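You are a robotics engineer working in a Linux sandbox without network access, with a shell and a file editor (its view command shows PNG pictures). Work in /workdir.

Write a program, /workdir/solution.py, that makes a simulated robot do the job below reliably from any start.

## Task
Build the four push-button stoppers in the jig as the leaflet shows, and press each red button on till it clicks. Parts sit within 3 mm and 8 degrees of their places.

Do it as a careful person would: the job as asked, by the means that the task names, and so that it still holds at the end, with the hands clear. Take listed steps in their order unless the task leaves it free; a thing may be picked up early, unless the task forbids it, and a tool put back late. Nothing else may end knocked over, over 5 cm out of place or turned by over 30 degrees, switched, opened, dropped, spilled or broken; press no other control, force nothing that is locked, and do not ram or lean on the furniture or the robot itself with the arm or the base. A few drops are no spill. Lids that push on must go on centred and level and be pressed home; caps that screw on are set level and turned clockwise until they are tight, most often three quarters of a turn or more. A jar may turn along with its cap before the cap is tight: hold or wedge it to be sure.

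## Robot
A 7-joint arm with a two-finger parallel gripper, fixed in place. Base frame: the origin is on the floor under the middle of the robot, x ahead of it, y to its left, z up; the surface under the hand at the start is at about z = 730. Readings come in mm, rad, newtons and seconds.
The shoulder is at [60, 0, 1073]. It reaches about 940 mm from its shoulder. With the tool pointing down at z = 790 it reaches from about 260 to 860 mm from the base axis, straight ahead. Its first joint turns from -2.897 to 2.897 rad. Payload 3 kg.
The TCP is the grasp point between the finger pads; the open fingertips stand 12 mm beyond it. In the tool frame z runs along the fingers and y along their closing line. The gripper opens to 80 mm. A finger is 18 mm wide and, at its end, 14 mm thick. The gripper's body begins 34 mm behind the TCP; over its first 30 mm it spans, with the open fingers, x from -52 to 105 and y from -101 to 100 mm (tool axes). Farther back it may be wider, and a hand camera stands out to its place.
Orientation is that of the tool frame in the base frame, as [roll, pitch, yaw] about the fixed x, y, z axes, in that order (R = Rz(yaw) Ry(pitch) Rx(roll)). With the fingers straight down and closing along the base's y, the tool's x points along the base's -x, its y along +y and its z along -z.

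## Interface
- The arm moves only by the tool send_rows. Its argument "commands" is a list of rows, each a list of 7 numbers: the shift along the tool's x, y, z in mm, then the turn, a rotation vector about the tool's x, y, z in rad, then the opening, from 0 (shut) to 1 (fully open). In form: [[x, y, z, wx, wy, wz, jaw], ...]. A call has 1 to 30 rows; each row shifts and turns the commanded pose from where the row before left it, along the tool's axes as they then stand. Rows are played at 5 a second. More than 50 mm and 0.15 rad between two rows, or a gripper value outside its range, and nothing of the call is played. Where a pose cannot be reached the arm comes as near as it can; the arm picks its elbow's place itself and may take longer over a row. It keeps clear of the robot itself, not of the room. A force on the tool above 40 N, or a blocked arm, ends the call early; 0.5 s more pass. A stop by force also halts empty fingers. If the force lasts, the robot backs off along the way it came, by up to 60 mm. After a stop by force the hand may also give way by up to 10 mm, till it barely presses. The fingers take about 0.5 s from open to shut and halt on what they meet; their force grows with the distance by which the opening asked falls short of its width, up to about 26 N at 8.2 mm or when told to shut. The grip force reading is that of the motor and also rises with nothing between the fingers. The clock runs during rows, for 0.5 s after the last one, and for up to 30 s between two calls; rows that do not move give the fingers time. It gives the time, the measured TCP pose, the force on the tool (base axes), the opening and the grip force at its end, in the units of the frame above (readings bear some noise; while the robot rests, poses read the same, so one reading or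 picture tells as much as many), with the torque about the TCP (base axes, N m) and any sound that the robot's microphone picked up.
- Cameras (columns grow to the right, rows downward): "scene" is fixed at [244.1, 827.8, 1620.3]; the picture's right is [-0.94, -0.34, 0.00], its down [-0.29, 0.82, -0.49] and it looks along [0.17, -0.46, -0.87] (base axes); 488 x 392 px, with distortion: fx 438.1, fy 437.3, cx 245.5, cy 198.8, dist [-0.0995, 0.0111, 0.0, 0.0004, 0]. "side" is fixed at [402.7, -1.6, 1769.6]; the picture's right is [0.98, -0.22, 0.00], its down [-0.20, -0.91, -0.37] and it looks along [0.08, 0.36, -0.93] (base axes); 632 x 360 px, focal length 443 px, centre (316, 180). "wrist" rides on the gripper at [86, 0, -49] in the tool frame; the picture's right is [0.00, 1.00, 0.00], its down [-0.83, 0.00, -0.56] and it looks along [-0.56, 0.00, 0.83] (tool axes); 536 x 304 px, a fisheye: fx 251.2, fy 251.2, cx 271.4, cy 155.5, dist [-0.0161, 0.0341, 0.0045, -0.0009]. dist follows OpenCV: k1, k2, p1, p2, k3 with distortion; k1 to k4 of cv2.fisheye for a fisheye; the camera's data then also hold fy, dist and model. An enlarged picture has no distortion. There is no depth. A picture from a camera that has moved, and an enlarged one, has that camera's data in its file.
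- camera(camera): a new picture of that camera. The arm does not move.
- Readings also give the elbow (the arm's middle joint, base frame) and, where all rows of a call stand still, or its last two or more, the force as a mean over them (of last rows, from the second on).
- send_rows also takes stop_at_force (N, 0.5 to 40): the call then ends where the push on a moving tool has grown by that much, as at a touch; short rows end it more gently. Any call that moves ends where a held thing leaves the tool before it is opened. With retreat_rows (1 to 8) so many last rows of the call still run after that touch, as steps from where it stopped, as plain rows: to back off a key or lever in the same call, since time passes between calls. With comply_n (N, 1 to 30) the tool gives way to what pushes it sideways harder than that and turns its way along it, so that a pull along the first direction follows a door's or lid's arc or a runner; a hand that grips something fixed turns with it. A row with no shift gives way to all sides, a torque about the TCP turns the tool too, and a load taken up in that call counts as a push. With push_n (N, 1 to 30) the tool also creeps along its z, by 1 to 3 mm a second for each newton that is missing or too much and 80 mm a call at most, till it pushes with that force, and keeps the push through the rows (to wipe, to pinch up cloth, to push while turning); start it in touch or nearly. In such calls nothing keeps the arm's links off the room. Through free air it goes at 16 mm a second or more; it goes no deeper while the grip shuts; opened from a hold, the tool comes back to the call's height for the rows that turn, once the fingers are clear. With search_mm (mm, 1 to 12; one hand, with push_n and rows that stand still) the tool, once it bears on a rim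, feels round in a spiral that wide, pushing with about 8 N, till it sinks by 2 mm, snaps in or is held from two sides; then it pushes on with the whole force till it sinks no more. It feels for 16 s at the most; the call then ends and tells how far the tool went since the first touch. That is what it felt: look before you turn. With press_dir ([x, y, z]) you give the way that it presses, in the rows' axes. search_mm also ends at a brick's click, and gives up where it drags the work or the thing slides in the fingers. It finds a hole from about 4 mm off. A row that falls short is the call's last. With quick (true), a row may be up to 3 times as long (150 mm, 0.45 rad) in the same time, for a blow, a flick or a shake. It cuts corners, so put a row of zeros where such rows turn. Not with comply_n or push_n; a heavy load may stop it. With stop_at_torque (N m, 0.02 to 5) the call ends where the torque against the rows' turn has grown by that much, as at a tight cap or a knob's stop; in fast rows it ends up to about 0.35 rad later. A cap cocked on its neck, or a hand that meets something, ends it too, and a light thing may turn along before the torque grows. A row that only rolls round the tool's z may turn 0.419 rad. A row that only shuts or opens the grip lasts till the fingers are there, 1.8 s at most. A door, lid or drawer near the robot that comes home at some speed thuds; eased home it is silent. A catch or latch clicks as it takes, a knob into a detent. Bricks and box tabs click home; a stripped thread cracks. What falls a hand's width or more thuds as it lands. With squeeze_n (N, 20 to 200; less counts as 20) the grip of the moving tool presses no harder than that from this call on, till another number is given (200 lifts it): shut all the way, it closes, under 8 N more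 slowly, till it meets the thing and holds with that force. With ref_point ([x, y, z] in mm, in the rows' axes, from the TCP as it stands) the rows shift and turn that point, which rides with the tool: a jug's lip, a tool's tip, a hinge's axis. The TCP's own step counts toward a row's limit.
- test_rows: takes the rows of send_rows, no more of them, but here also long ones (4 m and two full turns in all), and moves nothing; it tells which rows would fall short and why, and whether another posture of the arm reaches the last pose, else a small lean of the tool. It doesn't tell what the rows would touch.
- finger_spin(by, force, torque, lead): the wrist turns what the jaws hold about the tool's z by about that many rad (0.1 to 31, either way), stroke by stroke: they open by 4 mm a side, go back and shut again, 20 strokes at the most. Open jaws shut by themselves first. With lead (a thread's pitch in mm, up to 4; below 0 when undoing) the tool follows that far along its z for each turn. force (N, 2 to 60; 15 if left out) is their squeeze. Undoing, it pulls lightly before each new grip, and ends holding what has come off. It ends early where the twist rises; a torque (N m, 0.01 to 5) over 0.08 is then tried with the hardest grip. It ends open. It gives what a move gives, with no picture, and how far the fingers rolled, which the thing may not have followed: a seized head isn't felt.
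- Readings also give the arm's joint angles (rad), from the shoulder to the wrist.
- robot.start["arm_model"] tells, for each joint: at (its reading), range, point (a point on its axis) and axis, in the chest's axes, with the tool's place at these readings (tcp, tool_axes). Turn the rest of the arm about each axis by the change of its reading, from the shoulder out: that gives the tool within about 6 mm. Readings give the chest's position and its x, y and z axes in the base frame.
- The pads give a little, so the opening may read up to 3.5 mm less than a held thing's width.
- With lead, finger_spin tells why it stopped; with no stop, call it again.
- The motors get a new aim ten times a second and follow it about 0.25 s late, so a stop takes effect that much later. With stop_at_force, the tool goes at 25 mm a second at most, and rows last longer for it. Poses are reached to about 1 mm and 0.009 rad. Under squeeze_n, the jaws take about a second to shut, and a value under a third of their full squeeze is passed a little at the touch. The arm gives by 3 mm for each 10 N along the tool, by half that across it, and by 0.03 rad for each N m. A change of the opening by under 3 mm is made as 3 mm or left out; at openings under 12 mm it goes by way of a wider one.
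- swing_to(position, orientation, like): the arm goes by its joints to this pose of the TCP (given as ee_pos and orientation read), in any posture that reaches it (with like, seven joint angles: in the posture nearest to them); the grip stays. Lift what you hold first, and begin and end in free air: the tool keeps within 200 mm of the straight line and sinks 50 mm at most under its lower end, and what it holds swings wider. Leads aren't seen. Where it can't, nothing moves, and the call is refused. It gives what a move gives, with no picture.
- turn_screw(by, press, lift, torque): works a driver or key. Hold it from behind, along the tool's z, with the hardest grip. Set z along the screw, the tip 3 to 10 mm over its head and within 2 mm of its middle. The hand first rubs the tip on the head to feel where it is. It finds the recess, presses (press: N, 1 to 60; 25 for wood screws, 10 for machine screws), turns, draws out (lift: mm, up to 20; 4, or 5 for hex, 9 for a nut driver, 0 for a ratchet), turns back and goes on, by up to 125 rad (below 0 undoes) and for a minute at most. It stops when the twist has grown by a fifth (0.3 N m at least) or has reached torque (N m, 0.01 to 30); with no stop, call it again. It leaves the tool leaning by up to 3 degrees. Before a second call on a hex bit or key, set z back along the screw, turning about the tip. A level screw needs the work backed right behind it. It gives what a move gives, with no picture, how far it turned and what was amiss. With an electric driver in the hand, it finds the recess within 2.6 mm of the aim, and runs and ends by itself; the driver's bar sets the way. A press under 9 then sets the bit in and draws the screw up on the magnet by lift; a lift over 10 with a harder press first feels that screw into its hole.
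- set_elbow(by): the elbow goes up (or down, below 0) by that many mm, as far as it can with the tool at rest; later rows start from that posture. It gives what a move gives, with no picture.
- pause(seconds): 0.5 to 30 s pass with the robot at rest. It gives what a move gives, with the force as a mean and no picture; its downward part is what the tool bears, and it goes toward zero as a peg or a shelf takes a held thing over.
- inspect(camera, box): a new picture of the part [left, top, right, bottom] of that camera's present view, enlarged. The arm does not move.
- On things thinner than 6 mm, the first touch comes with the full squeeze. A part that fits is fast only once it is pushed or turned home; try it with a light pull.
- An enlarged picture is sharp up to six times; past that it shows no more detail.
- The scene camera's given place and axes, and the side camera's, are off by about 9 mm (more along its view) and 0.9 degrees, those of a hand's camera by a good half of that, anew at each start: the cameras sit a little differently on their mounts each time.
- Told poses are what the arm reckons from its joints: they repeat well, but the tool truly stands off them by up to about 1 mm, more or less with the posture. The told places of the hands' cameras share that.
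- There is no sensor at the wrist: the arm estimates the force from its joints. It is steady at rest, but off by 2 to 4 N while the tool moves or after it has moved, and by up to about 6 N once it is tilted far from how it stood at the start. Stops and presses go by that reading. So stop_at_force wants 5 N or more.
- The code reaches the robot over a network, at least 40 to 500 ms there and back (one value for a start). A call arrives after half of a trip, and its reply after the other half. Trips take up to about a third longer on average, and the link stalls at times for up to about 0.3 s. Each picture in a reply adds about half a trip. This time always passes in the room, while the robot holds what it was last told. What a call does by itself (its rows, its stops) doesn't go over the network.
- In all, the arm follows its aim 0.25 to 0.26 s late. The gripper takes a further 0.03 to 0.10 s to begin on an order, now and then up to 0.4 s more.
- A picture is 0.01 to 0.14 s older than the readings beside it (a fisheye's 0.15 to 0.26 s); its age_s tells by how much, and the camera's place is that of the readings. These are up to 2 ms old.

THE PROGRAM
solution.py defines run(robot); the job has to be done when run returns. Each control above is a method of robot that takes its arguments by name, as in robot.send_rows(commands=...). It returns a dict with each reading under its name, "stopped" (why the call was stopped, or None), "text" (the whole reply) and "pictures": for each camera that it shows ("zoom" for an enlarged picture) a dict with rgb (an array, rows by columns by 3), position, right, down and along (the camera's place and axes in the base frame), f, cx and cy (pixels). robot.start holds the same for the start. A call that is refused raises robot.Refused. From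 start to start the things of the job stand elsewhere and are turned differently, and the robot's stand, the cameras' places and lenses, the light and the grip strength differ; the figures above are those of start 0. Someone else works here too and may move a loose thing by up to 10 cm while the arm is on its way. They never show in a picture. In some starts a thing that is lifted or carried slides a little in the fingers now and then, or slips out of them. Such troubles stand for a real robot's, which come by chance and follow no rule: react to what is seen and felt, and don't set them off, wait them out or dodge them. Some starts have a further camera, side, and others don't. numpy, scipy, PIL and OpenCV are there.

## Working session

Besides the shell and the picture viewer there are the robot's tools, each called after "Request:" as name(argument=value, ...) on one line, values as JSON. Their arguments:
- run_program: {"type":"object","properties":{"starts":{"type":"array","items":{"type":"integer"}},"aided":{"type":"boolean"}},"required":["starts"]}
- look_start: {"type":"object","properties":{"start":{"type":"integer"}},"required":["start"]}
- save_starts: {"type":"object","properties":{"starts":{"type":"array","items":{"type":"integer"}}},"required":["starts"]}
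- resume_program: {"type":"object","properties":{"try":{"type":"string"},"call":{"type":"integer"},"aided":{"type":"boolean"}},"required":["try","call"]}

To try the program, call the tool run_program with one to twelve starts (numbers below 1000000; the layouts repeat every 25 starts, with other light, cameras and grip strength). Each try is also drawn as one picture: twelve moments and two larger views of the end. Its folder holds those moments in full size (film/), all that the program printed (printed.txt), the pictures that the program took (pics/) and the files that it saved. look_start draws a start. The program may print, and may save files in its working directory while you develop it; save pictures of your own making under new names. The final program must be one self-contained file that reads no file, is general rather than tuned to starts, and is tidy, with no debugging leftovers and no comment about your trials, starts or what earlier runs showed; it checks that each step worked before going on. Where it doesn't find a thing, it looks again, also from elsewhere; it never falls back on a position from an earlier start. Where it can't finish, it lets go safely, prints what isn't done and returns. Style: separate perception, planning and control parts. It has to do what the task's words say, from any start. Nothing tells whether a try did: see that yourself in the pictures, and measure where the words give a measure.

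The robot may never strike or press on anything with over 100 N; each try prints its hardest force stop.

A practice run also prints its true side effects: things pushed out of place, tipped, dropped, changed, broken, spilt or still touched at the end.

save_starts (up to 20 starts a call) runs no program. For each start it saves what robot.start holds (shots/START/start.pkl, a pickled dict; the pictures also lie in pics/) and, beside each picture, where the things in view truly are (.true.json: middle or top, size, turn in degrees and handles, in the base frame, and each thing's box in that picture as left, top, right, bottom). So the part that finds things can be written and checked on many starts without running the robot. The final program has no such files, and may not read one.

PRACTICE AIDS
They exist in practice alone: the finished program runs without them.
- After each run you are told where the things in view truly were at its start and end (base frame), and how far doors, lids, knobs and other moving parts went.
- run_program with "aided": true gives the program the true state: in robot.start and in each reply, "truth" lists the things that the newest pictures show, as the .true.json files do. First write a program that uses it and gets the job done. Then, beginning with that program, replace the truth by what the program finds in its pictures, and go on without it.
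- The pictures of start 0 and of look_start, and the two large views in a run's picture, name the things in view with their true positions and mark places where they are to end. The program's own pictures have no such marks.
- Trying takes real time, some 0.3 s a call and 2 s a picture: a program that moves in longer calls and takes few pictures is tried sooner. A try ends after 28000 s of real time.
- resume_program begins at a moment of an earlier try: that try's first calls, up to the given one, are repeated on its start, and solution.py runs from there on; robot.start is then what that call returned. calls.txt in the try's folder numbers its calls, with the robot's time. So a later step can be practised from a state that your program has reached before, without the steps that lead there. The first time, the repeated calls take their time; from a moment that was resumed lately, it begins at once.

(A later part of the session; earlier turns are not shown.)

Request:
run_program(starts=[25,26,27,29,31,35])

```text
start 25: the program ran to its end; ended at 810 s after 485 calls; force stops 0; side effects: none; picture: runs/022_start25/film.png
truly, at the start (base frame, mm): valve stem middle [357.0, 590.0, 758.0], turned -42.0 degrees; valve seal middle [430.0, 669.0, 734.0], turned -120.0 degrees; cream stopper body middle [813.0, 129.0, 749.0], turned -165.0 degrees; button spring middle [258.0, 310.0, 737.0], turned -58.0 degrees; valve stem middle [296.0, 657.0, 758.0], turned 26.0 degrees; valve seal middle [460.0, 531.0, 734.0], turned -71.0 degrees; black stopper body middle [721.0, 66.0, 749.0], turned 72.0 degrees; button spring middle [664.0, 178.0, 737.0], turned -172.0 degrees; valve stem middle [444.0, 290.0, 758.0], turned 174.0 degrees; valve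 seal middle [198.0, 479.0, 734.0], turned 156.0 degrees; black stopper body middle [632.0, 339.0, 749.0], turned 25.0 degrees; button spring middle [351.0, 342.0, 737.0], turned -41.0 degrees; valve stem middle [282.0, 424.0, 758.0], turned 54.0 degrees; valve seal middle [139.0, 543.0, 734.0], turned -73.0 degrees; cream stopper body middle [546.0, 62.0, 749.0], turned 38.0 degrees; button spring middle [464.0, 105.0, 737.0], turned 72.0 degrees
truly, at the end (base frame, mm): valve stem middle [508.0, 338.0, 768.0], turned -45.0 degrees; valve seal middle [562.0, 285.0, 749.0], turned -122.0 degrees; cream stopper body middle [562.0, 285.0, 772.0], turned -95.0 degrees; button spring middle [455.0, 391.0, 782.0], turned -56.0 degrees; valve stem middle [562.0, 285.0, 768.0], turned 26.0 degrees; valve seal middle [402.0, 444.0, 749.0], turned -64.0 degrees; black stopper body middle [508.0, 337.0, 772.0], turned 126.0 degrees; button spring middle [508.0, 338.0, 782.0], turned -169.0 degrees; valve stem middle [455.0, 391.0, 768.0], turned 178.0 degrees; valve seal middle [455.0, 391.0, 749.0], turned 152.0 degrees; black stopper body middle [455.0, 391.0, 772.0], turned 24.0 degrees; button spring middle [402.0, 444.0, 782.0], turned -41.0 degrees; valve stem middle [402.0, 444.0, 768.0], turned 52.0 degrees; valve seal middle [508.0, 338.0, 749.0], turned -76.0 degrees; cream stopper body middle [403.0, 444.0, 772.0], turned 41.0 degrees; button spring middle [562.0, 285.0, 782.0], turned 68.0 degrees
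All four stoppers are built and their buttons clicked.

start 26: the program ran to its end; ended at 798 s after 446 calls; force stops 0; side effects: none; picture: runs/022_start26/film.png
truly, at the start (base frame, mm): valve stem middle [37.0, 462.0, 758.0], turned 79.0 degrees; valve seal middle [241.0, 621.0, 734.0], turned 9.0 degrees; cream stopper body middle [652.0, 43.0, 749.0], turned -7.0 degrees; button spring middle [96.0, 503.0, 737.0], turned 116.0 degrees; valve stem middle [238.0, 520.0, 758.0], turned -56.0 degrees; valve seal middle [311.0, 563.0, 734.0], turned 166.0 degrees; black stopper body middle [443.0, 30.0, 749.0], turned 60.0 degrees; button spring middle [350.0, 596.0, 737.0], turned -48.0 degrees; valve stem middle [182.0, 318.0, 758.0], turned -116.0 degrees; valve seal middle [471.0, 640.0, 734.0], turned 144.0 degrees; black stopper body middle [716.0, 143.0, 749.0], turned 76.0 degrees; button spring middle [376.0, 295.0, 737.0], turned 58.0 degrees; valve stem middle [288.0, 341.0, 758.0], turned -158.0 degrees; valve seal middle [181.0, 591.0, 734.0], turned -118.0 degrees; cream stopper body middle [568.0, 124.0, 749.0], turned 47.0 degrees; button spring middle [287.0, 207.0, 737.0], turned -108.0 degrees
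truly, at the end (base frame, mm): valve stem middle [490.0, 284.0, 768.0], turned 76.0 degrees; valve seal middle [383.0, 391.0, 749.0], turned 6.0 degrees; cream stopper body middle [490.0, 284.0, 772.0], turned 68.0 degrees; button spring middle [437.0, 338.0, 782.0], turned 120.0 degrees; valve stem middle [384.0, 391.0, 768.0], turned -54.0 degrees; valve seal middle [330.0, 444.0, 749.0], turned 169.0 degrees; black stopper body middle [384.0, 391.0, 772.0], turned 55.0 degrees; button spring middle [331.0, 443.0, 782.0], turned -52.0 degrees; valve stem middle [437.0, 338.0, 768.0], turned -114.0 degrees; valve seal middle [490.0, 284.0, 749.0], turned 155.0 degrees; black stopper body middle [437.0, 339.0, 772.0], turned 124.0 degrees; button spring middle [376.0, 295.0, 737.0], turned 58.0 degrees; valve stem middle [331.0, 444.0, 768.0], turned -154.0 degrees; valve seal middle [437.0, 339.0, 749.0], turned -119.0 degrees; cream stopper body middle [330.0, 444.0, 772.0], turned 43.0 degrees; push button middle [331.0, 444.0, 798.0], turned 107.0 degrees
Not done: nest D from the spring on (no spring could be picked up)

start 27: the program ran to its end; ended at 716 s after 439 calls; force stops 0; side effects: none; picture: runs/022_start27/film.png
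truly, at the start (base frame, mm): valve stem middle [311.0, 598.0, 758.0], turned 56.0 degrees; valve seal middle [302.0, 293.0, 734.0], turned -135.0 degrees; cream stopper body middle [679.0, 275.0, 749.0], turned -128.0 degrees; button spring middle [377.0, 587.0, 737.0], turned -92.0 degrees; valve stem middle [184.0, 466.0, 758.0], turned -135.0 degrees; valve seal middle [232.0, 351.0, 734.0], turned -95.0 degrees; black stopper body middle [460.0, 131.0, 749.0], turned -30.0 degrees; button spring middle [489.0, 222.0, 737.0], turned -130.0 degrees; valve stem middle [128.0, 446.0, 758.0], turned -69.0 degrees; valve seal middle [509.0, 449.0, 734.0], turned 101.0 degrees; black stopper body middle [378.0, 347.0, 749.0], turned 133.0 degrees; button spring middle [615.0, 356.0, 737.0], turned -123.0 degrees; valve stem middle [169.0, 590.0, 758.0], turned 106.0 degrees; valve seal middle [301.0, 399.0, 734.0], turned -27.0 degrees; cream stopper body middle [594.0, -23.0, 749.0], turned 43.0 degrees; button spring middle [636.0, 178.0, 737.0], turned 147.0 degrees
truly, at the end (base frame, mm): valve stem middle [402.0, 443.0, 768.0], turned 59.0 degrees; valve seal middle [509.0, 337.0, 749.0], turned -135.0 degrees; cream stopper body middle [402.0, 443.0, 772.0], turned -142.0 degrees; button spring middle [402.0, 443.0, 782.0], turned -95.0 degrees; valve stem middle [455.0, 391.0, 768.0], turned -129.0 degrees; valve seal middle [562.0, 284.0, 749.0], turned -99.0 degrees; black stopper body middle [508.0, 337.0, 772.0], turned -28.0 degrees; button spring middle [508.0, 338.0, 782.0], turned -126.0 degrees; valve stem middle [509.0, 338.0, 768.0], turned -70.0 degrees; valve seal middle [402.0, 443.0, 749.0], turned 125.0 degrees; black stopper body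 middle [455.0, 391.0, 772.0], turned 135.0 degrees; button spring middle [456.0, 392.0, 782.0], turned 87.0 degrees; valve stem middle [562.0, 285.0, 768.0], turned 107.0 degrees; valve seal middle [456.0, 391.0, 749.0], turned -26.0 degrees; cream stopper body middle [561.0, 285.0, 772.0], turned 46.0 degrees; button spring middle [562.0, 284.0, 782.0], turned 152.0 degrees
All four stoppers are built and their buttons clicked.

start 29: the program ran to its end; ended at 805 s after 506 calls; force stops 0; side effects: none; picture: runs/022_start29/film.png
truly, at the start (base frame, mm): valve stem middle [399.0, 605.0, 758.0], turned 116.0 degrees; valve seal middle [194.0, 500.0, 734.0], turned -45.0 degrees; cream stopper body middle [756.0, 259.0, 749.0], turned 96.0 degrees; button spring middle [599.0, 211.0, 737.0], turned -113.0 degrees; valve stem middle [212.0, 566.0, 758.0], turned 28.0 degrees; valve seal middle [326.0, 540.0, 734.0], turned 134.0 degrees; black stopper body middle [417.0, 312.0, 749.0], turned 18.0 degrees; button spring middle [367.0, 353.0, 737.0], turned 165.0 degrees; valve stem middle [301.0, 663.0, 758.0], turned 151.0 degrees; valve seal middle [502.0, 634.0, 734.0], turned 22.0 degrees; black stopper body middle [882.0, 330.0, 749.0], turned 85.0 degrees; button spring middle [346.0, 588.0, 737.0], turned 41.0 degrees; valve stem middle [460.0, 411.0, 758.0], turned -121.0 degrees; valve seal middle [619.0, 536.0, 734.0], turned -45.0 degrees; cream stopper body middle [798.0, 145.0, 749.0], turned -135.0 degrees; button spring middle [416.0, 457.0, 737.0], turned 28.0 degrees
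truly, at the end (base frame, mm): valve stem middle [526.0, 462.0, 768.0], turned 117.0 degrees; valve seal middle [632.0, 357.0, 749.0], turned -51.0 degrees; cream stopper body middle [473.0, 516.0, 772.0], turned 96.0 degrees; valve stem middle [632.0, 356.0, 768.0], turned 24.0 degrees; valve seal middle [578.0, 410.0, 749.0], turned 131.0 degrees; black stopper body middle [526.0, 462.0, 772.0], turned 17.0 degrees; valve stem middle [578.0, 409.0, 768.0], turned 151.0 degrees; valve seal middle [473.0, 515.0, 749.0], turned 26.0 degrees; black stopper body middle [577.0, 409.0, 772.0], turned 35.0 degrees; valve stem middle [473.0, 515.0, 768.0], turned -117.0 degrees; valve seal middle [526.0, 462.0, 749.0], turned -49.0 degrees; cream stopper body middle [631.0, 357.0, 772.0], turned -77.0 degrees; button spring middle [631.0, 356.0, 782.0], turned 26.0 degrees; push button middle [473.0, 515.0, 798.0], turned 162.0 degrees; push button middle [578.0, 409.0, 798.0], turned -142.0 degrees; push button middle [526.0, 462.0, 798.0], turned -156.0 degrees
All four stoppers are built and their buttons clicked.

start 31: the program ran to its end; ended at 973 s after 564 calls; force stops 0; side effects: none; picture: runs/022_start31/film.png
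truly, at the start (base frame, mm): valve stem middle [191.0, 483.0, 758.0], turned -173.0 degrees; valve seal middle [327.0, 381.0, 734.0], turned 12.0 degrees; cream stopper body middle [552.0, 115.0, 749.0], turned 0.0 degrees; button spring middle [425.0, 274.0, 737.0], turned 115.0 degrees; valve stem middle [299.0, 611.0, 758.0], turned -167.0 degrees; valve seal middle [482.0, 223.0, 734.0], turned 45.0 degrees; black stopper body middle [893.0, 89.0, 749.0], turned -9.0 degrees; button spring middle [554.0, -5.0, 737.0], turned 48.0 degrees; valve stem middle [306.0, 533.0, 758.0], turned 45.0 degrees; valve seal middle [271.0, 414.0, 734.0], turned 42.0 degrees; black stopper body middle [857.0, 199.0, 749.0], turned -73.0 degrees; button spring middle [699.0, 207.0, 737.0], turned -103.0 degrees; valve stem middle [583.0, 400.0, 758.0], turned -12.0 degrees; valve seal middle [349.0, 267.0, 734.0], turned -174.0 degrees; cream stopper body middle [631.0, 355.0, 749.0], turned -144.0 degrees; button spring middle [674.0, 315.0, 737.0], turned -32.0 degrees
truly, at the end (base frame, mm): valve stem middle [596.0, 250.0, 768.0], turned -178.0 degrees; valve seal middle [438.0, 408.0, 749.0], turned 7.0 degrees; cream stopper body middle [596.0, 250.0, 772.0], turned -3.0 degrees; button spring middle [438.0, 409.0, 782.0], turned 120.0 degrees; valve stem middle [544.0, 302.0, 768.0], turned -164.0 degrees; valve seal middle [490.0, 355.0, 749.0], turned 48.0 degrees; black stopper body middle [544.0, 302.0, 772.0], turned 45.0 degrees; button spring middle [596.0, 250.0, 782.0], turned 49.0 degrees; valve stem middle [491.0, 355.0, 768.0], turned 50.0 degrees; valve seal middle [596.0, 250.0, 749.0], turned 39.0 degrees; black stopper body middle [490.0, 354.0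, 772.0], turned -76.0 degrees; valve stem middle [437.0, 409.0, 768.0], turned -11.0 degrees; valve seal middle [543.0, 302.0, 749.0], turned -176.0 degrees; cream stopper body middle [437.0, 408.0, 772.0], turned -116.0 degrees; push button middle [491.0, 355.0, 798.0], turned 15.0 degrees; push button middle [544.0, 302.0, 798.0], turned 126.0 degrees
All four stoppers are built and their buttons clicked.

start 35: the program ran to its end; ended at 769 s after 485 calls; force stops 0; side effects: none; picture: runs/022_start35/film.png
truly, at the start (base frame, mm): valve stem middle [260.0, 404.0, 758.0], turned -69.0 degrees; valve seal middle [159.0, 563.0, 734.0], turned -60.0 degrees; cream stopper body middle [671.0, 213.0, 749.0], turned -177.0 degrees; button spring middle [468.0, 218.0, 737.0], turned 136.0 degrees; valve stem middle [520.0, 506.0, 758.0], turned -45.0 degrees; valve seal middle [206.0, 476.0, 734.0], turned -73.0 degrees; black stopper body middle [908.0, 199.0, 749.0], turned 164.0 degrees; button spring middle [220.0, 542.0, 737.0], turned -107.0 degrees; valve stem middle [303.0, 621.0, 758.0], turned -120.0 degrees; valve seal middle [355.0, 389.0, 734.0], turned -140.0 degrees; black stopper body middle [744.0, 397.0, 749.0], turned 43.0 degrees; button spring middle [698.0, 132.0, 737.0], turned -7.0 degrees; valve stem middle [298.0, 534.0, 758.0], turned 145.0 degrees; valve seal middle [503.0, 279.0, 734.0], turned -63.0 degrees; cream stopper body middle [425.0, 378.0, 749.0], turned 49.0 degrees; button spring middle [344.0, 339.0, 737.0], turned 30.0 degrees
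truly, at the end (base frame, mm): valve stem middle [543.0, 373.0, 768.0], turned -74.0 degrees; valve seal middle [597.0, 321.0, 749.0], turned -58.0 degrees; cream stopper body middle [597.0, 320.0, 772.0], turned -176.0 degrees; valve stem middle [437.0, 480.0, 768.0], turned -42.0 degrees; valve seal middle [543.0, 374.0, 749.0], turned -77.0 degrees; black stopper body middle [542.0, 373.0, 772.0], turned 156.0 degrees; button spring middle [597.0, 320.0, 782.0], turned -110.0 degrees; valve stem middle [597.0, 320.0, 768.0], turned -118.0 degrees; valve seal middle [437.0, 480.0, 749.0], turned -132.0 degrees; black stopper body middle [490.0, 427.0, 772.0], turned 43.0 degrees; valve stem middle [490.0, 427.0, 768.0], turned 151.0 degrees; valve seal middle [490.0, 427.0, 749.0], turned -64.0 degrees; cream stopper body middle [438.0, 479.0, 772.0], turned 53.0 degrees; push button middle [597.0, 320.0, 798.0], turned -14.0 degrees; push button middle [543.0, 373.0, 798.0], turned 97.0 degrees; push button middle [490.0, 427.0, 798.0], turned -165.0 degrees
All four stoppers are built and their buttons clicked.
```

```bash
cd /workdir; ls; wc -l src/*; cat dev/show.sh; cat dev/ld.py; cat mk.sh
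```

```text
dev
mk.sh
pics
runs
shots
solution.py
src
start0
  405 src/a_model.py
  595 src/b_perception.py
  332 src/c_planning.py
  524 src/d_control.py
   86 src/z_dev.py
 1942 total
show() { awk -v a="#$2 " -v b="#$3 " 'index($0,a){p=1} p{print} index($0,b){exit}' runs/$1/log.txt | sed 's/; the commanded pose.*//; s/ \[[0-9.]*, [0-9.]*, [0-9.]*\]$//; s/^ *//' | grep -v "^[<>] \(look_over\|sight\|travel\)" | cut -c1-${4:-170}; }
brief() { awk -v a="#$2 " -v b="#$3 " 'BEGIN{p=(a=="# ")} index($0,a){p=1} /^ *#[0-9]/{n=$1} p&&(!/^ *#[0-9]/||/stopped|heard/){sub(/^ */,""); print n, $0} index($0,b){exit}' runs/$1/log.txt | sed 's/; the commanded pose.*//; s/ \[[0-9.]*, [0-9.]*, [0-9.]*\]$//; s/: the force on the tool changed by as much as was asked//' | grep -v " [<>] \(look_over\|sight\|travel\|seek\|study\|attempt\|fetch\|check_hold\|insert\|confirm\|add\) *\(\[\|True\|<\)" | cut -c1-${4:-150}; }
terse() { brief "$@" | grep -v "take True\|> put_down\| fit <\|seek False\|attempt False\|> press_on\|stopped in row 1[34]" | sed 's/suspects \(\[\[[^]]*\]\).*/suspects \1/; s/> take \[<G <\([a-z ]*\) \[[^]]*\] ax\([^s]*\)s\([0-9.]*\)> <P \[\([0-9-]*\)[.0-9]*, \([0-9-]*\)[.0-9]*, \([0-9]*\)[.0-9]*\]/take \1 \2 s\3 (\4,\5,\6)/; s/^\(#[0-9]*\) #[0-9]* /\1 /; s/\.\([0-9]\)[0-9]*, \([0-9-]*\.[0-9]\)[0-9]*, \([0-9]*\.[0-9]\)[0-9]*\]\]$/.\1, \2, \3]]/'; }
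story() { terse "$@" | grep "INJ\|take \|fallen\|put_down\|Trouble\|Lost\|insert False\|confirm\|search\|stopped\|> add\|< add\|check_hold False" | grep -v "set_elbow" | sed 's/ TRUE\(\[[^]]*\]\).*/ T\1/; s/{.stop_at_force.: \([0-9]*\)}/sf\1/' ; }
import sys,pickle,glob,json,time
exec(''.join(open(f'/workdir/src/{n}.py').read() for n in ('a_model','b_perception','c_planning')))
sys.path.insert(0,'/workdir/dev'); from mont import mont
KN={k.name:k for k in KINDS}
def views(run):
    out={}
    for r in pickle.load(open(f'/workdir/runs/{run}/views.pkl','rb')):
        rgb=cv2.imread(f"/workdir/runs/{run}/v/{r['n']:03d}_{r['why']}.png")[...,::-1]
        p,A=r['told']; r['pic']=dict(rgb=rgb,f=r['focal'][0],fy=r['focal'][1],cx=r['centre'][0]+.5,cy=r['centre'][1]+.5,position=p,right=A[:,0],down=A[:,1],along=A[:,2]); out[r['n']]=r
    return out
def view_of(r): return View(r['pic'],r['corr'])
def draw(v,parts,name,covers=(),shapes=None):
    im=cv2.resize(v.rgb[...,::-1].copy(),None,fx=2,fy=2,interpolation=cv2.INTER_CUBIC)
    for i,p in enumerate(parts):
        sh=(shapes[i] if shapes else p.kind.shape).variants[0]
        pts,_=visible_edges(v,sh,p,0.7,covers)
        for u in (v.project(pts+p.foot)+.5)*2-.5: cv2.circle(im,tuple(int(round(x)) for x in u),1,[(0,255,255),(0,0,255),(0,255,0)][i%3],-1)
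    cv2.imwrite(name,im)
def scene_in(r):
    s=r['scene']; sc=Scene(Jig(*s['jig']),Table(**s['table']),Card(*s['card']),[Part(KN[k],f,a,c) for k,f,a,c in s['loose']])
    for n,(ax,ps) in zip(sc.jig.nests,s['nests']): n.axis=ax; n.parts=[Part(KN[k],f,a,c) for k,f,a,c in ps]
    return sc
def pose_in(r): return Pose(**{k:r['pose'][k] for k in('at','yaw','lean')})
def view_of(r): return View(r['pic'],r['corr'],[Block(pose_in(r),b) for b in finger_boxes(r['width'])])
def scene_in(r,V=None):
    s=r['scene']; t=dict(s['table']); t.setdefault('colour',None); sc=Scene(Jig(*s['jig']),Table(**t),Card(*s['card']),[Part(KN[k],f,a,c) for k,f,a,c in s['loose']])
    for n,(ax,ps) in zip(sc.jig.nests,s['nests']): n.axis=ax; n.parts=[Part(KN[k],f,a,c) for k,f,a,c in ps]
    return sc
def wpic(f):
    d=json.load(open(f[:-4]+'.json')); d['rgb']=cv2.imread(f)[...,::-1]; return d
def table_of(run,r): return find_table(View(wpic(sorted(glob.glob(f'/workdir/{run}/pics/*wrist.png'))[-1]),r['corr']),Jig(*r['scene']['jig']))
def truth_of(r): return [(t['name'],t['centre']) for t in r['truth']]
#!/bin/sh
cd /workdir
if [ "$1" = final ]; then cat src/a_model.py src/b_perception.py src/c_planning.py src/d_control.py > solution.py
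else cat src/a_model.py src/b_perception.py src/c_planning.py src/d_control.py src/z_dev.py $1 > solution.py; fi
python3 -c "import ast;ast.parse(open('solution.py').read())"; wc -l solution.py
```

```bash
cd /workdir; cat src/a_model.py src/c_planning.py
```

```text
"""Builds the four push-button stoppers in the jig, step by step as the leaflet shows.

Lengths are in mm, angles in rad and forces in N. Places are in the base frame.
"""
from contextlib import suppress
from copy import copy
from dataclasses import dataclass, field, replace
from functools import cached_property
from itertools import combinations, islice

import cv2
import numpy as np
from scipy.ndimage import map_coordinates
from scipy.optimize import least_squares, minimize
from scipy.spatial import cKDTree
from scipy.spatial.transform import Rotation

# ======================================================================================
# The things of the job
# ======================================================================================

X, Y, UP = np.eye(3)
TABLE_HEIGHT = 730.0
PLATE_LENGTH, PLATE_WIDTH, PLATE_HEIGHT = 340.0, 92.0, 10.0
NEST_PITCH = 75.0
CARD_WIDTH, CARD_LENGTH, CARD_LEAN = 425.0, 305.0, np.radians(30)
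FULL_OPENING = 80.0


def unit(vector):
    return vector / (np.linalg.norm(vector, axis=-1, keepdims=True) + 1e-12)


def heading(angle):
    """Level unit vectors at these azimuths."""
    return np.stack([np.cos(angle), np.sin(angle), np.zeros_like(angle)], -1)


def azimuth(vector):
    return float(np.arctan2(vector[1], vector[0]))


def cross(a, b):
    return np.array([a[1] * b[2] - a[2] * b[1], a[2] * b[0] - a[0] * b[2], a[0] * b[1] - a[1] * b[0]])


def turn(rotation_vector):
    return Rotation.from_rotvec(rotation_vector).as_matrix()


def level_distance(a, b):
    return float(np.linalg.norm(a[:2] - b[:2]))


def lattice(*axes):
    """All combinations of the given coordinates, as rows."""
    return np.stack(np.meshgrid(*axes, indexing="ij"), -1).reshape(-1, len(axes)).astype(float)


class Turned:
    """A solid of revolution about z, given by its (r, z) outline."""

    def __init__(self, outline, crisp_from=0.0):
        self.outline = np.array(outline, float)
        self.radius, self.height = self.outline.max(0)
        self.crisp_from = crisp_from          # edges under this height are not matched
        self.variants = [self]
        section = np.zeros((int(self.height * 10) + 2, int(self.radius * 10) + 2), np.uint8)
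        cv2.fillPoly(section, [np.round(self.outline * 160).astype(np.int32)], 1, shift=4)
        self.section = cv2.erode(section, np.ones((3, 3), np.uint8)) > 0
        rim = heading(np.linspace(0, 2 * np.pi, 16, endpoint=False))
        self.skin = np.vstack([rim * np.flatnonzero(section[round(z * 10)]).max() / 10 + z * UP
                               for z in np.linspace(0, self.height, int(self.height / 4) + 2)])
        across = np.arange(-self.radius, self.radius, 2.0)
        flesh = lattice(across, across, np.arange(1, self.height, 3.0))
        self.flesh = flesh[self.contains(flesh)]

    def contains(self, points):
        rows, columns = self.section.shape
        r = np.round(np.hypot(points[..., 0], points[..., 1]) * 10).astype(int)
        z = np.round(points[..., 2] * 10).astype(int)
        within = (z > 0) & (z < rows) & (r < columns)
        return within & self.section[np.clip(z, 0, rows - 1), np.minimum(r, columns - 1)]

    def edges(self, eye, step):
        """Points and tangents of the rims and outlines that are seen from eye."""
        points, tangents = [], []
        eye_radius = np.hypot(eye[0], eye[1])
        for (r, z), (next_r, next_z) in zip(self.outline, np.roll(self.outline, -1, 0)):
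            if r <= 0 or z < self.crisp_from:
                continue
            angles = np.linspace(0, 2 * np.pi, max(12, int(2 * np.pi * r / step)), endpoint=False)
            points.append(r * heading(angles) + z * UP)
            tangents.append(heading(angles + np.pi / 2))
            if next_r == r and next_z - z > 2.5 and eye_radius > r:
                wall = np.outer(np.arange(z + step, next_z - step / 2, step), UP)
                for side in (-1, 1):
                    points.append(wall + r * heading(azimuth(eye) + side * np.arccos(r / eye_radius)))
                    tangents.append(np.tile(UP, (len(wall), 1)))
        points, tangents = np.vstack(points), np.vstack(tangents)
        rays = points[:, None] + unit(eye - points)[:, None] * 0.25 * 1.12 ** np.arange(50)[:, None]
        seen = ~self.contains(rays).any(1)
        return points[seen], tangents[seen]


class Coil(Turned):
    """The spring: a sleeve as a solid, a helix of wire to the eye."""

    TURNS, WIRE = 5, 0.72

    def __init__(self, phase=None):
        super().__init__([(6.3, 0), (7.9, 0), (7.9, 13.6), (6.3, 13.6)])
        self.phase = phase
        if phase is None:
            self.variants = [Coil(p) for p in np.arange(8) * np.pi / 4]

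    def edges(self, eye, step):
        turns = np.arange(0, self.TURNS, step / 40) - self.TURNS / 2
        rise = np.interp(abs(turns), [0, .25, .75, 1.25, 1.75, 2.25, 2.5], [0, .8, 2.35, 3.8, 5.15, 5.8, 6.0])
        wire = 7.1 * heading(2 * np.pi * turns + self.phase) + np.outer(6.8 + np.sign(turns) * rise, UP)
        tangents, sight = unit(np.gradient(wire, axis=0)), unit(eye - wire)
        across = self.WIRE * unit(np.cross(tangents, sight))
        points = np.vstack([wire + across, wire - across])
        tangents, sight = np.tile(tangents, (2, 1)), np.tile(sight, (2, 1))
        gaps = wire[None] - points[:, None]
        ahead = (gaps * sight[:, None]).sum(-1)
        covered = (ahead > 1.5) & ((gaps ** 2).sum(-1) - ahead ** 2 < self.WIRE ** 2)
        seen = ~covered.any(1)
        return points[seen], tangents[seen]


STEM_OUTLINE = [(0, 0), (15.4, 0), (16, 0.6), (16, 4), (5.8, 4), (5.8, 42.2), (5.2, 43), (4.8, 43),
                (4.8, 54.6), (3.4, 56), (0, 56)]
STEM_TIP = Turned(STEM_OUTLINE, crisp_from=41)
NEST_RING = Turned([(16.6, 0), (24, 0), (24, 8.3), (23.3, 9), (18.2, 9), (16.6, 7.4)])
BODY_SHAPE = Turned([(6.3, 0), (19, 0), (20.5, 2), (20.5, 19), (24, 19), (25, 20), (25, 37), (24, 38),
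                     (18.9, 38), (17.7, 36.8), (17.7, 22), (6.3, 22)], crisp_from=20)
SEAL_SHAPE = Turned([(7.4, 0), (14.2, 0), (15, 0.8), (15, 8.2), (14.2, 9), (7.4, 9), (6.4, 8), (6.4, 1)])
BUTTON_SHAPE = Turned([(0, 11.5), (5, 11.5), (5, 1.5), (6.7, 0), (15.5, 0), (17, 1.5), (17, 15.5), (15.5, 17), (0, 17)])


@dataclass(frozen=True, eq=False)
class Kind:
    name: str
    shape: Turned
    width: float          # across the band by which it is held
    hub: float            # height of that band's middle over its foot
    grip: float           # height of the TCP over its foot while it is put in
    seat: float           # height of its foot over the plate when it is home
    let_go: float         # the same where the fingers open; from there it slides home
    face: tuple           # height, inner and outer radius of the face that shows from above
    tint: tuple           # weights of log red, green and blue that set it off from the table
    contrast: float       # the least that this face stands out by in good light
    least_tint: float     # and the part, in the hand's shadow
    squeeze: float = 200
    squash: float = 0.0   # share of its width that it loses in the grip
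    reversible: bool = False
    vivid: bool = False   # strongly coloured


STEM = Kind("stem", Turned(STEM_OUTLINE), 11.6, hub=28, grip=38, seat=0, let_go=1,
            face=(4, 7, 14.5), tint=(0, 0, 1), contrast=0.25, least_tint=0.0)
SEAL = Kind("seal", SEAL_SHAPE, 30, hub=4.5, grip=13.7, seat=4, let_go=17,
            face=(9, 8, 13.5), tint=(-1, 0, 1), contrast=0.5, least_tint=0.5, vivid=True,
            squeeze=20, squash=0.05, reversible=True)
CREAM_BODY = Kind("cream body", BODY_SHAPE, 50, hub=28.5, grip=30, seat=13, let_go=14.5,
                  face=(38, 19.5, 23.5), tint=(0, 0, 1), contrast=0.2, least_tint=0.0)
BLACK_BODY = replace(CREAM_BODY, name="black body", face=(38, 12, 23.5), tint=(-1, 0, 0), contrast=0.35, least_tint=0.6)
SPRING = Kind("spring", Coil(), 15.8, hub=6.8, grip=14.5, seat=35, let_go=50,
              face=(7, 0, 9), tint=(0, 0, 0), contrast=0.02, least_tint=0.0, squeeze=20, reversible=True)
BUTTON = Kind("button", BUTTON_SHAPE, 34, hub=8.5, grip=17.5, seat=50, let_go=50,
              face=(17, 0, 14), tint=(1, -0.5, -0.5), contrast=0.2, least_tint=0.2, vivid=True)
KINDS = (CREAM_BODY, BLACK_BODY, STEM, SEAL, BUTTON, SPRING)


@dataclass(eq=False)
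class Part:
    """A part at a pose: foot is the middle of its underside, the last of its axes points up it."""
    kind: Kind
    foot: np.ndarray
    axes: np.ndarray = field(default_factory=lambda: np.eye(3))
    score: float = 0.0        # the share of its edges that was seen
    evidence: float = 0.0     # the length of those edges, less that of the ones that were not

    @classmethod
    def about(cls, kind, middle, axes):
        return cls(kind, middle - axes[:, 2] * kind.shape.height / 2, axes)

    @property
    def middle(self):
        return self.foot + self.axes[:, 2] * self.kind.shape.height / 2

    @property
    def tilt(self):
        cosine = abs(self.axes[2, 2]) if self.kind.reversible else self.axes[2, 2]
        return float(np.arccos(np.clip(cosine, -1, 1)))

    @property
    def bottom(self):
        return self.skin()[:, 2].min()

    @property
    def astray(self):
        """Whether the part does anything but stand upright on the table."""
        return self.tilt > 0.07 or self.foot[2] > TABLE_HEIGHT + 6

    def moved(self, shift):
        return replace(self, foot=self.foot + shift)

    def skin(self):
        return self.foot + self.kind.shape.skin @ self.axes.T

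    def flesh(self):
        return self.foot + self.kind.shape.flesh @ self.axes.T

    def contains(self, points):
        return self.kind.shape.contains((points - self.foot) @ self.axes)

    def overlaps(self, other):
        """Whether the two stand in each other's place."""
        shapes = self.kind.shape, other.kind.shape
        mine, its = (part.foot + np.outer(np.linspace(0.1, 0.9, 5) * shape.height, part.axes[:, 2])
                     for part, shape in zip((self, other), shapes))
        return np.linalg.norm(mine[:, None] - its, axis=-1).min() < 0.7 * sum(shape.radius for shape in shapes)


@dataclass(eq=False)
class Nest:
    name: str
    floor: np.ndarray
    axis: np.ndarray                              # where the next part is to be centred
    parts: list = field(default_factory=list)

    def seated(self, kind):
        return Part(kind, self.axis + kind.seat * UP)

    def contains(self, points):
        inside = NEST_RING.contains(points - self.floor)
        for part in self.parts:
            inside |= part.contains(points)
        return inside

    def skin(self):
        return np.vstack([self.floor + NEST_RING.skin] + [part.skin() for part in self.parts])


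class Jig:
    """The plate with its four nests. It gives the frame (right, away, up) of the table."""

    def __init__(self, origin, facing):
        self.origin, self.facing = np.array(origin, float), facing
        self.axes = np.stack([heading(facing - np.pi / 2), heading(facing), UP], 1)
        self.table = self.origin[2]
        floors = [self.place([(i - 1.5) * NEST_PITCH, 0, PLATE_HEIGHT]) for i in range(4)]
        self.nests = [Nest(name, floor, floor.copy()) for name, floor in zip("ABCD", floors)]

    def place(self, local):
        return self.origin + np.asarray(local, float) @ self.axes.T

    def local(self, points):
        return (points - self.origin) @ self.axes

    def plate(self, height=PLATE_HEIGHT):
        return self.place(lattice(np.linspace(-0.5, 0.5, 35) * PLATE_LENGTH,
                                  np.linspace(-0.5, 0.5, 10) * PLATE_WIDTH, [height]))

    def contains(self, points):
        return (abs(self.local(points)) < [PLATE_LENGTH / 2, PLATE_WIDTH / 2, PLATE_HEIGHT]).all(-1)

    def square(self, point, half):
        """The area (left, right, near, far) round a point."""
        return np.repeat(self.local(point)[:2], 2) + np.array([-1, 1, -1, 1]) * half

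    def built(self):
        return [part for nest in self.nests for part in nest.parts]


@dataclass
class Card:
    """The leaflet, a card that leans back on a prop; foot is the middle of its lower edge."""
    foot: np.ndarray
    facing: float
    lean: float = CARD_LEAN

    def place(self, right, up):
        slope = heading(self.facing) * np.sin(self.lean) + UP * np.cos(self.lean)
        return self.foot + np.multiply.outer(right, heading(self.facing - np.pi / 2)) + np.multiply.outer(up, slope)

    def contains(self, points):
        ahead, aside = ((points - self.foot) @ heading(angle) for angle in (self.facing, self.facing - np.pi / 2))
        return (abs(aside) < CARD_WIDTH / 2) & (ahead > (points - self.foot)[..., 2] * np.tan(self.lean))

    def skin(self):
        right, up = lattice(np.linspace(-0.5, 0.5, 36) * CARD_WIDTH, np.linspace(0, CARD_LENGTH, 26)).T
        front = self.place(right, up)
        ends = front[abs(right) > 0.49 * CARD_WIDTH]
        behind = [ends + heading(self.facing) * depth for depth in np.arange(15, 230, 15)]
        behind = [p[(p - self.foot) @ heading(self.facing) < 230] for p in behind]
        return np.vstack([front] + behind)


@dataclass
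class Table:
    """The table's edges, from the jig's middle; walls holds -1 or 1 for each side that stands against one."""
    left: float
    right: float
    near: float
    far: float
    walls: list
    colour: np.ndarray        # log red, green and blue

    @property
    def area(self):
        return np.array([self.left + 8, self.right - 8, self.near + 12, self.far])

    def clip(self, area, margin=0.0):
        return np.clip(area, np.repeat(self.area[::2], 2) - margin, np.repeat(self.area[1::2], 2) + margin)

    def wall_gaps(self, right):
        """How far a place so far right is from each wall."""
        return [2 + (self.right - right if side > 0 else right - self.left) for side in self.walls]


@dataclass
class Scene:
    """What is known of the workplace."""
    jig: Jig
    table: Table
    card: Card
    loose: list = field(default_factory=list)
    failed: list = field(default_factory=list)      # poses at which a grasp did not work

    def around(self, part=None):
        """The nests, with what is in them, and the loose parts but one."""
        return self.jig.nests + [other for other in self.loose if other is not part]


@dataclass
class Pose:
    """A pose of the tool whose closing line is level.

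    The hand camera looks towards the azimuth yaw; lean swings the fingers that way.
    """
    at: np.ndarray
    yaw: float
    lean: float = 0.0

    @cached_property
    def axes(self):
        ahead, sine, cosine = heading(self.yaw), np.sin(self.lean), np.cos(self.lean)
        return np.stack([-ahead * cosine - UP * sine, heading(self.yaw + np.pi / 2), ahead * sine - UP * cosine], 1)

    def moved(self, shift):
        return replace(self, at=self.at + shift)

    def at_height(self, z):
        return self.moved((z - self.at[2]) * UP)

    def is_like(self, other):
< truncated lines 360-465 >
...ead - WRIST_ASIDE * unit(head - SHOULDER)
        for _ in range(2):
            span, outward = np.linalg.norm(wrist - SHOULDER), heading(bearing(wrist))
            corner = np.arccos(np.clip((span ** 2 + FOREARM ** 2 - UPPER_ARM ** 2) / (2 * span * FOREARM), -1, 1))
            dip = np.arcsin((SHOULDER[2] - wrist[2]) / span) + corner + FOREARM_BEND
            lead = min(dip, 0.7, np.arctan2(-along[2], along @ outward) - 0.25)
            ahead = outward * np.cos(lead) - UP * np.sin(lead)
            inward = unit(along * (ahead @ along) - ahead)
            wrist = head + WRIST_ASIDE * inward
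        left, forearm = cross(along, inward), outward * np.cos(dip) - UP * np.sin(dip)
        twist = np.arctan2(-pose.axes[:, 0] @ left, pose.axes[:, 0] @ inward)
        twist += 2 * np.pi * round((pose.yaw - bearing(pose.at) - twist) / (2 * np.pi))
        self.aside = cross(UP, outward)
        bent_inward = along @ cross(self.aside, forearm) > 0.4 * abs(along @ self.aside) - 0.15     # or the wrist flips
        self.reachable = (np.linalg.norm(wrist - SHOULDER) <= ARM_REACH and level_distance(head, SHOULDER) > 215
                          and TWIST_RANGE[0] <= twist <= TWIST_RANGE[1] and bent_inward)
        self.balls = np.vstack([head + np.outer([75, 38, 0, -36], along), (head + wrist) / 2,
                                wrist - np.outer(FOREARM_BALLS[:, 0], forearm) + np.outer(FOREARM_BALLS[:, 1], left)])
        self.radii = np.concatenate([np.full(5, 54.0), FOREARM_BALLS[:, 2]])


class Surroundings:
    """Everything that the arm could meet, leaving out a part that it is to take."""

    def __init__(self, scene, without=None):
        self.jig, self.table = scene.jig, scene.table
        things = scene.around(without) + [scene.card]
        self.points = np.vstack([scene.jig.plate()] + [thing.skin() for thing in things])
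        self.tree = cKDTree(self.points)
        self.footprints = cKDTree(self.points[self.points[:, 2] < scene.jig.table + CARRY, :2])

    def room(self, poses, opening, hold=None, enough=-np.inf):
        """The least gap round the arm, the hand and what it holds; no more is sought once it is under enough."""
        boxes = np.vstack([HAND_BOXES, finger_boxes(opening)])
        corners = box_corners(boxes).reshape(-1, 3)
        held = hold.skin() if hold else corners[-1:]
        lower, upper = corners.min(0) - 30, corners.max(0) + 30
        least = 30.0
        for pose in poses:
            posture = Posture(pose)
            if not posture.reachable:
                return -np.inf
            hand = self.jig.local(pose.at + np.vstack([corners, held]) @ pose.axes.T)
            balls = self.jig.local(posture.balls)
            least = min(least, hand[:8 * len(HAND_BOXES), 2].min(), (balls[:, 2] - posture.radii).min(),
                        *(gaps.min() for gaps in self.table.wall_gaps(hand[:, 0])),
                        *((gaps - posture.radii).min() for gaps in self.table.wall_gaps(balls[:, 0])))
            if least >= enough:
                local = (self.points - pose.at) @ pose.axes
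                local = local[((local > lower) & (local < upper)).all(1), None]
                gaps = np.maximum(np.maximum(boxes[:, 0] - local, local - boxes[:, 1]), 0)
                least = min(least, np.sqrt((gaps ** 2).sum(-1).min(initial=900.0)),
                            (self.tree.query(posture.balls)[0] - posture.radii).min(),
                            self.tree.query(pose.at + held @ pose.axes.T, distance_upper_bound=30)[0].min())
            if least < enough:
                break
        return least


def lowest(pose, boxes):
    return pose.at[2] + (box_corners(boxes) @ pose.axes[2]).min()


def way_down(top, pose):
    return [pose] + pose.steps_to(top, 12, 1)


def would_grip(pose, part):
    """Whether the pads cover enough of the band by which a part is held, and miss a stem's foot."""
    axis = part.axes[:, 2]
    band = part.foot + np.outer(part.kind.hub + np.arange(-4, 5), axis)
    covered = Block(pose, np.array([(-8, -5, -9), (8, 5, 11)])).contains(band).sum()
    return covered >= 4 and not (part.kind is STEM and axis @ pose.axes[:, 2] > 0.25)


def left_to_right(hold):
    """The tilt that a held part keeps when the tool has leaned as far as it can to stand it up."""
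    return min(hold.part(Pose(np.zeros(3), 0.0, lean)).tilt for lean in np.radians(np.arange(-48, 33, 8)))


def grasp_options(scene, part, lean):
    """Ways to take a part with the tool leaning so far, each with how much speaks against it."""
    kind, axis = part.kind, part.axes[:, 2]
    offsets = [(0, 0)]                        # ahead and up, from the middle of the grip
    if part.astray:
        offsets = lattice([0, -5, 5], [0, 3, 7, 11])
    elif lean:
        offsets.append(min(6, kind.shape.height / 3) * np.array([-np.sign(lean), 0.6 * (kind.grip > 25)]))
    for yaw in bearing(part.foot) + np.radians(np.arange(-95, 215, 5 if abs(lean) > 0.4 or part.astray else 10)):
        askew = abs(axis @ heading(yaw + np.pi / 2))
        if askew > 0.15:
            continue
        centred = Pose(part.foot + axis * (kind.hub if part.tilt > 0.4 else kind.grip), yaw, lean)
        centred = centred.moved(UP * max(0, scene.jig.table + 1.5 - lowest(centred, finger_boxes(0))))
        handicap = abs(yaw - scene.jig.facing) * (0.3 if lean else 1) + 3 * (lean != 0) + 4 * abs(lean)
        if part.astray:
            left = left_to_right(Hold.of(part, centred))
            handicap += 40 * askew + 25 * max(0, left - 0.25) + 15 * (left > RIGHTS_ITSELF)
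        for ahead, up in offsets:
            pose = centred.moved(ahead * heading(yaw) + up * UP)
            if would_grip(pose, part) or not part.astray:
                tried = sum(pose.is_like(other) for other in scene.failed)
                for spare in (18, 9):
                    extra = 0.3 * np.hypot(ahead, up) + (spare < 12) + 6 * tried
                    yield Grasp(part, pose, kind.width + spare), handicap + extra


def plan_grasp(scene, part, leans=LEANS):
    """The best grasp: with room round it, little turning, and the tool upright or ready to right the part; or None."""
    around = Surroundings(scene, without=part)
    best, best_merit = None, -np.inf
    for lean in leans:
        for grasp, handicap in sorted(grasp_options(scene, part, lean), key=lambda option: option[1]):
            needed = max(1.0, (best_merit + handicap) / 2)
            if needed < 8:
                grasp.room = around.room(way_down(grasp.above, grasp.pose), grasp.opening, enough=needed)
                if grasp.room > needed:
                    best, best_merit = grasp, 2 * min(grasp.room, 8) - handicap
        if best and not part.astray and best.room > (ROOMY if lean == 0 else 6):
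            break
    return best


def choose_grasp(scene, kind, near):
    """The grasp of a known part of a kind, or None: first one that is astray, then the handiest, last the awkward."""
    def awkward(part):
        return sum(level_distance(pose.at, part.middle) < 35 for pose in scene.failed) > 3

    parts = sorted((part for part in scene.loose if part.kind is kind),
                   key=lambda part: (not part.astray, level_distance(part.foot, near)))
    for choice in ([part for part in parts if not awkward(part)], parts):
        for part in choice:
            grasp = plan_grasp(scene, part, LEANS if part.astray else [0])
            if grasp and (part.astray or grasp.room > ROOMY):
                return grasp
        grasps = list(filter(None, (plan_grasp(scene, part) for part in choice)))
        if grasps:
            return max(grasps, key=lambda grasp: grasp.room)
    return None


def choose_clearing(scene, kind):
    """The grasp of a part that stands close by one of this kind, or None."""
    gaps = [(level_distance(part.middle, other.middle) - kind.shape.radius - other.kind.shape.radius, other)
            for part in scene.loose for other in scene.loose if part.kind is kind and other is not part]
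    grasps = (plan_grasp(scene, other) for gap, other in sorted(gaps, key=lambda pair: pair[0]) if gap < 35)
    return next(filter(None, grasps), None)


def in_the_open(scene, pose, reach=680):
    """The pose, moved level till it is well within reach and off the walls."""
    right = scene.jig.local(pose.at)[0]
    for side, gap in zip(scene.table.walls, scene.table.wall_gaps(right)):
        pose = pose.moved(-side * scene.jig.axes[:, 0] * max(0, 135 - gap))
    distance = level_distance(pose.at, SHOULDER)
    return pose.moved(heading(bearing(pose.at)) * (np.clip(distance, 290, reach) - distance))


def plan_route(scene, start, goal, opening, hold):
    """Poses to pass on a short way to the goal that is in reach and clear, or None.

    A held part is carried over bare table where that can be done.
    """
    around, jig = Surroundings(scene), scene.jig
    front = jig.local(scene.card.foot)[1] - 150

    def at_depth(pose, away):
        return pose.moved(jig.axes[:, 1] * (away - jig.local(pose.at)[1]))

    def stops(pose):
        before_card = at_depth(pose, min(jig.local(pose.at)[1], front))
        return [[]] + [[replace(stop, lean=0.0)] for stop in
                       (in_the_open(scene, pose), before_card, in_the_open(scene, before_card))]

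    def cost(route):
        legs = [(a.at, b.at, np.linalg.norm(b.at - a.at)) for a, b in zip([start] + route, route)]
        total = sum(length + 1 for _, _, length in legs)
        if hold:
            track = np.vstack([np.linspace(a, b, int(length / 6) + 1)
                               for a, b, length in legs if level_distance(a, b) > 1] + [goal.at])
            total += 20 * (around.footprints.query(track[:, :2])[0] < hold.kind.shape.radius + 8).sum()
        return total

    routes = [[goal]]
    for lift in (0, 15, 40, 90):
        z = max(start.at[2], goal.at[2]) + lift
        first, last = start.at_height(z), goal.at_height(z)
        middles = [[*early, *late] for early in stops(first) for late in stops(last)]
        for away in (-LANE, LANE) if hold else ():
            middles += [[*early, at_depth(last, away)] for early in stops(first) + [[at_depth(first, away)]]]
        routes += [[first, *middle, last, goal] for middle in middles]
    routes.sort(key=cost)
    ends = [around.room([pose], opening, hold) for pose in (start, goal)]
    for wanted in (12, 5):
        for route in routes:
            poses = [pose for a, b in zip([start] + route, route) for pose in a.steps_to(b, 12, 0.1)]
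            leaving = [pose for pose in poses if level_distance(pose.at, start.at) < 25]
            arriving = [pose for pose in poses if level_distance(pose.at, goal.at) < 25]
            between = [pose for pose in poses if min(level_distance(pose.at, end.at) for end in (start, goal)) >= 25]
            close = min(wanted, *(max(end, -5) - 0.5 for end in ends))
            stretches = [(between, wanted), (arriving, close)] + [(leaving, close)] * bool(ends[0] > -np.inf)
            if all(around.room(stretch, opening, hold, least) >= least for stretch, least in stretches):
                return route
    return None


def resting_poses(hold):
    """Poses that set a held part down at the origin, best first: upright if it can be, else on its side."""
    options = []
    for lean in np.radians(np.arange(-55, 46, 2.5)):
        pose = Pose(np.zeros(3), 0.0, lean)
        part = hold.part(pose)
        height = max(-part.bottom, 1.5 - lowest(pose, finger_boxes(0)), 5.5 - lowest(pose, HAND_BOXES))
        amiss = part.tilt if part.tilt < RIGHTS_ITSELF else 1 + abs(part.tilt - 1.6)
        options.append((amiss + (height + part.bottom) / 40, pose.at_height(height)))
    return [pose for _, pose in sorted(options, key=lambda option: option[0])]


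def easy_to_take(scene, part):
    """Whether a part, let go like this, could be put in next, or at least be stood up."""
    if part.tilt < RIGHTS_ITSELF:
        grasp = plan_grasp(scene, Part(part.kind, np.append(part.foot[:2], scene.jig.table)), [0])
        return grasp is not None and grasp.room > ROOMY
    grasp = plan_grasp(scene, part, [lean for lean in LEANS if abs(lean) > 0.5])
    return grasp is not None and grasp.room > ROOMY and left_to_right(Hold.of(part, grasp.pose)) < RIGHTS_ITSELF


def put_down_options(scene, hold, pose):
    """Poses that set a held part on bare table, the roomy and near ones first."""
    jig, around = scene.jig, Surroundings(scene)
    left, right, near, _ = scene.table.area
    spots = jig.place(lattice(np.arange(left + 70, right - 69, 20), np.arange(near + 55, 100, 20), [0]))
    spots = sorted((spot for spot in spots if 330 < level_distance(spot, SHOULDER) < 760),
                   key=lambda spot: level_distance(spot, pose.at))
    gaps = around.footprints.query(np.array(spots)[:, :2])[0] - hold.kind.shape.radius
    for rest in resting_poses(hold)[:13:4]:
        for least, most in ((40, np.inf), (24, 40), (12, 24)):
            for spot in [spot for spot, gap in zip(spots, gaps) if least <= gap < most][:60]:
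                present = pose.yaw + (bearing(spot) - bearing(pose.at)) * (pose.lean != 0)
                yaws = [present, *(bearing(spot) + np.radians(np.arange(-90, 181, 22.5)))]
                for yaw in sorted(yaws, key=lambda yaw: abs(yaw - present)):
                    goal = Pose(spot + rest.at, yaw, rest.lean)
                    goal = goal.moved((spot - hold.part(goal).middle) * [1, 1, 0])
                    if around.room(way_down(goal.moved(CARRY * UP), goal), hold.kind.width + 14, hold, 5) >= 5:
                        yield goal
                        if hold.part(goal).tilt < RIGHTS_ITSELF:
                            break


def plan_put_down(scene, hold, pose):
    """Where to set a held part down, if possible so that it is easy to take again; or None."""
    first = None
    for goal in islice(put_down_options(scene, hold, pose), 70):
        if easy_to_take(scene, hold.part(goal)):
            return goal
        first = first or goal
    return first


def plan_looks(scene, point, camera):
    """Two poses from which the hand camera sees a point well, from different sides; or none."""
    around, looks = Surroundings(scene), []
    for yaw, lean in lattice(bearing(point) + np.radians(np.arange(-90, 181, 30)), np.radians([0, -20, 20, 35, -40])):
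        pose = camera.aim(point, 180, yaw, lean)
        if around.room([pose], FULL_OPENING, enough=12) >= 12:
            sight = unit(camera.eye(pose) - point)
            clear = around.tree.query(point + np.outer(np.arange(25, 130, 8), sight))[0].min()
            looks.append((min(clear, 22) / 30 - 0.3 * abs(lean) - 0.03 * abs(yaw - scene.jig.facing), sight, pose))
    pairs = [(merit + other_merit + 2 * min(np.arccos(min(sight @ other_sight, 1)), 0.9), pose, other)
             for (other_merit, other_sight, other), (merit, sight, pose) in combinations(looks, 2)]
    return max(pairs, key=lambda pair: pair[0])[1:] if pairs else ()
```

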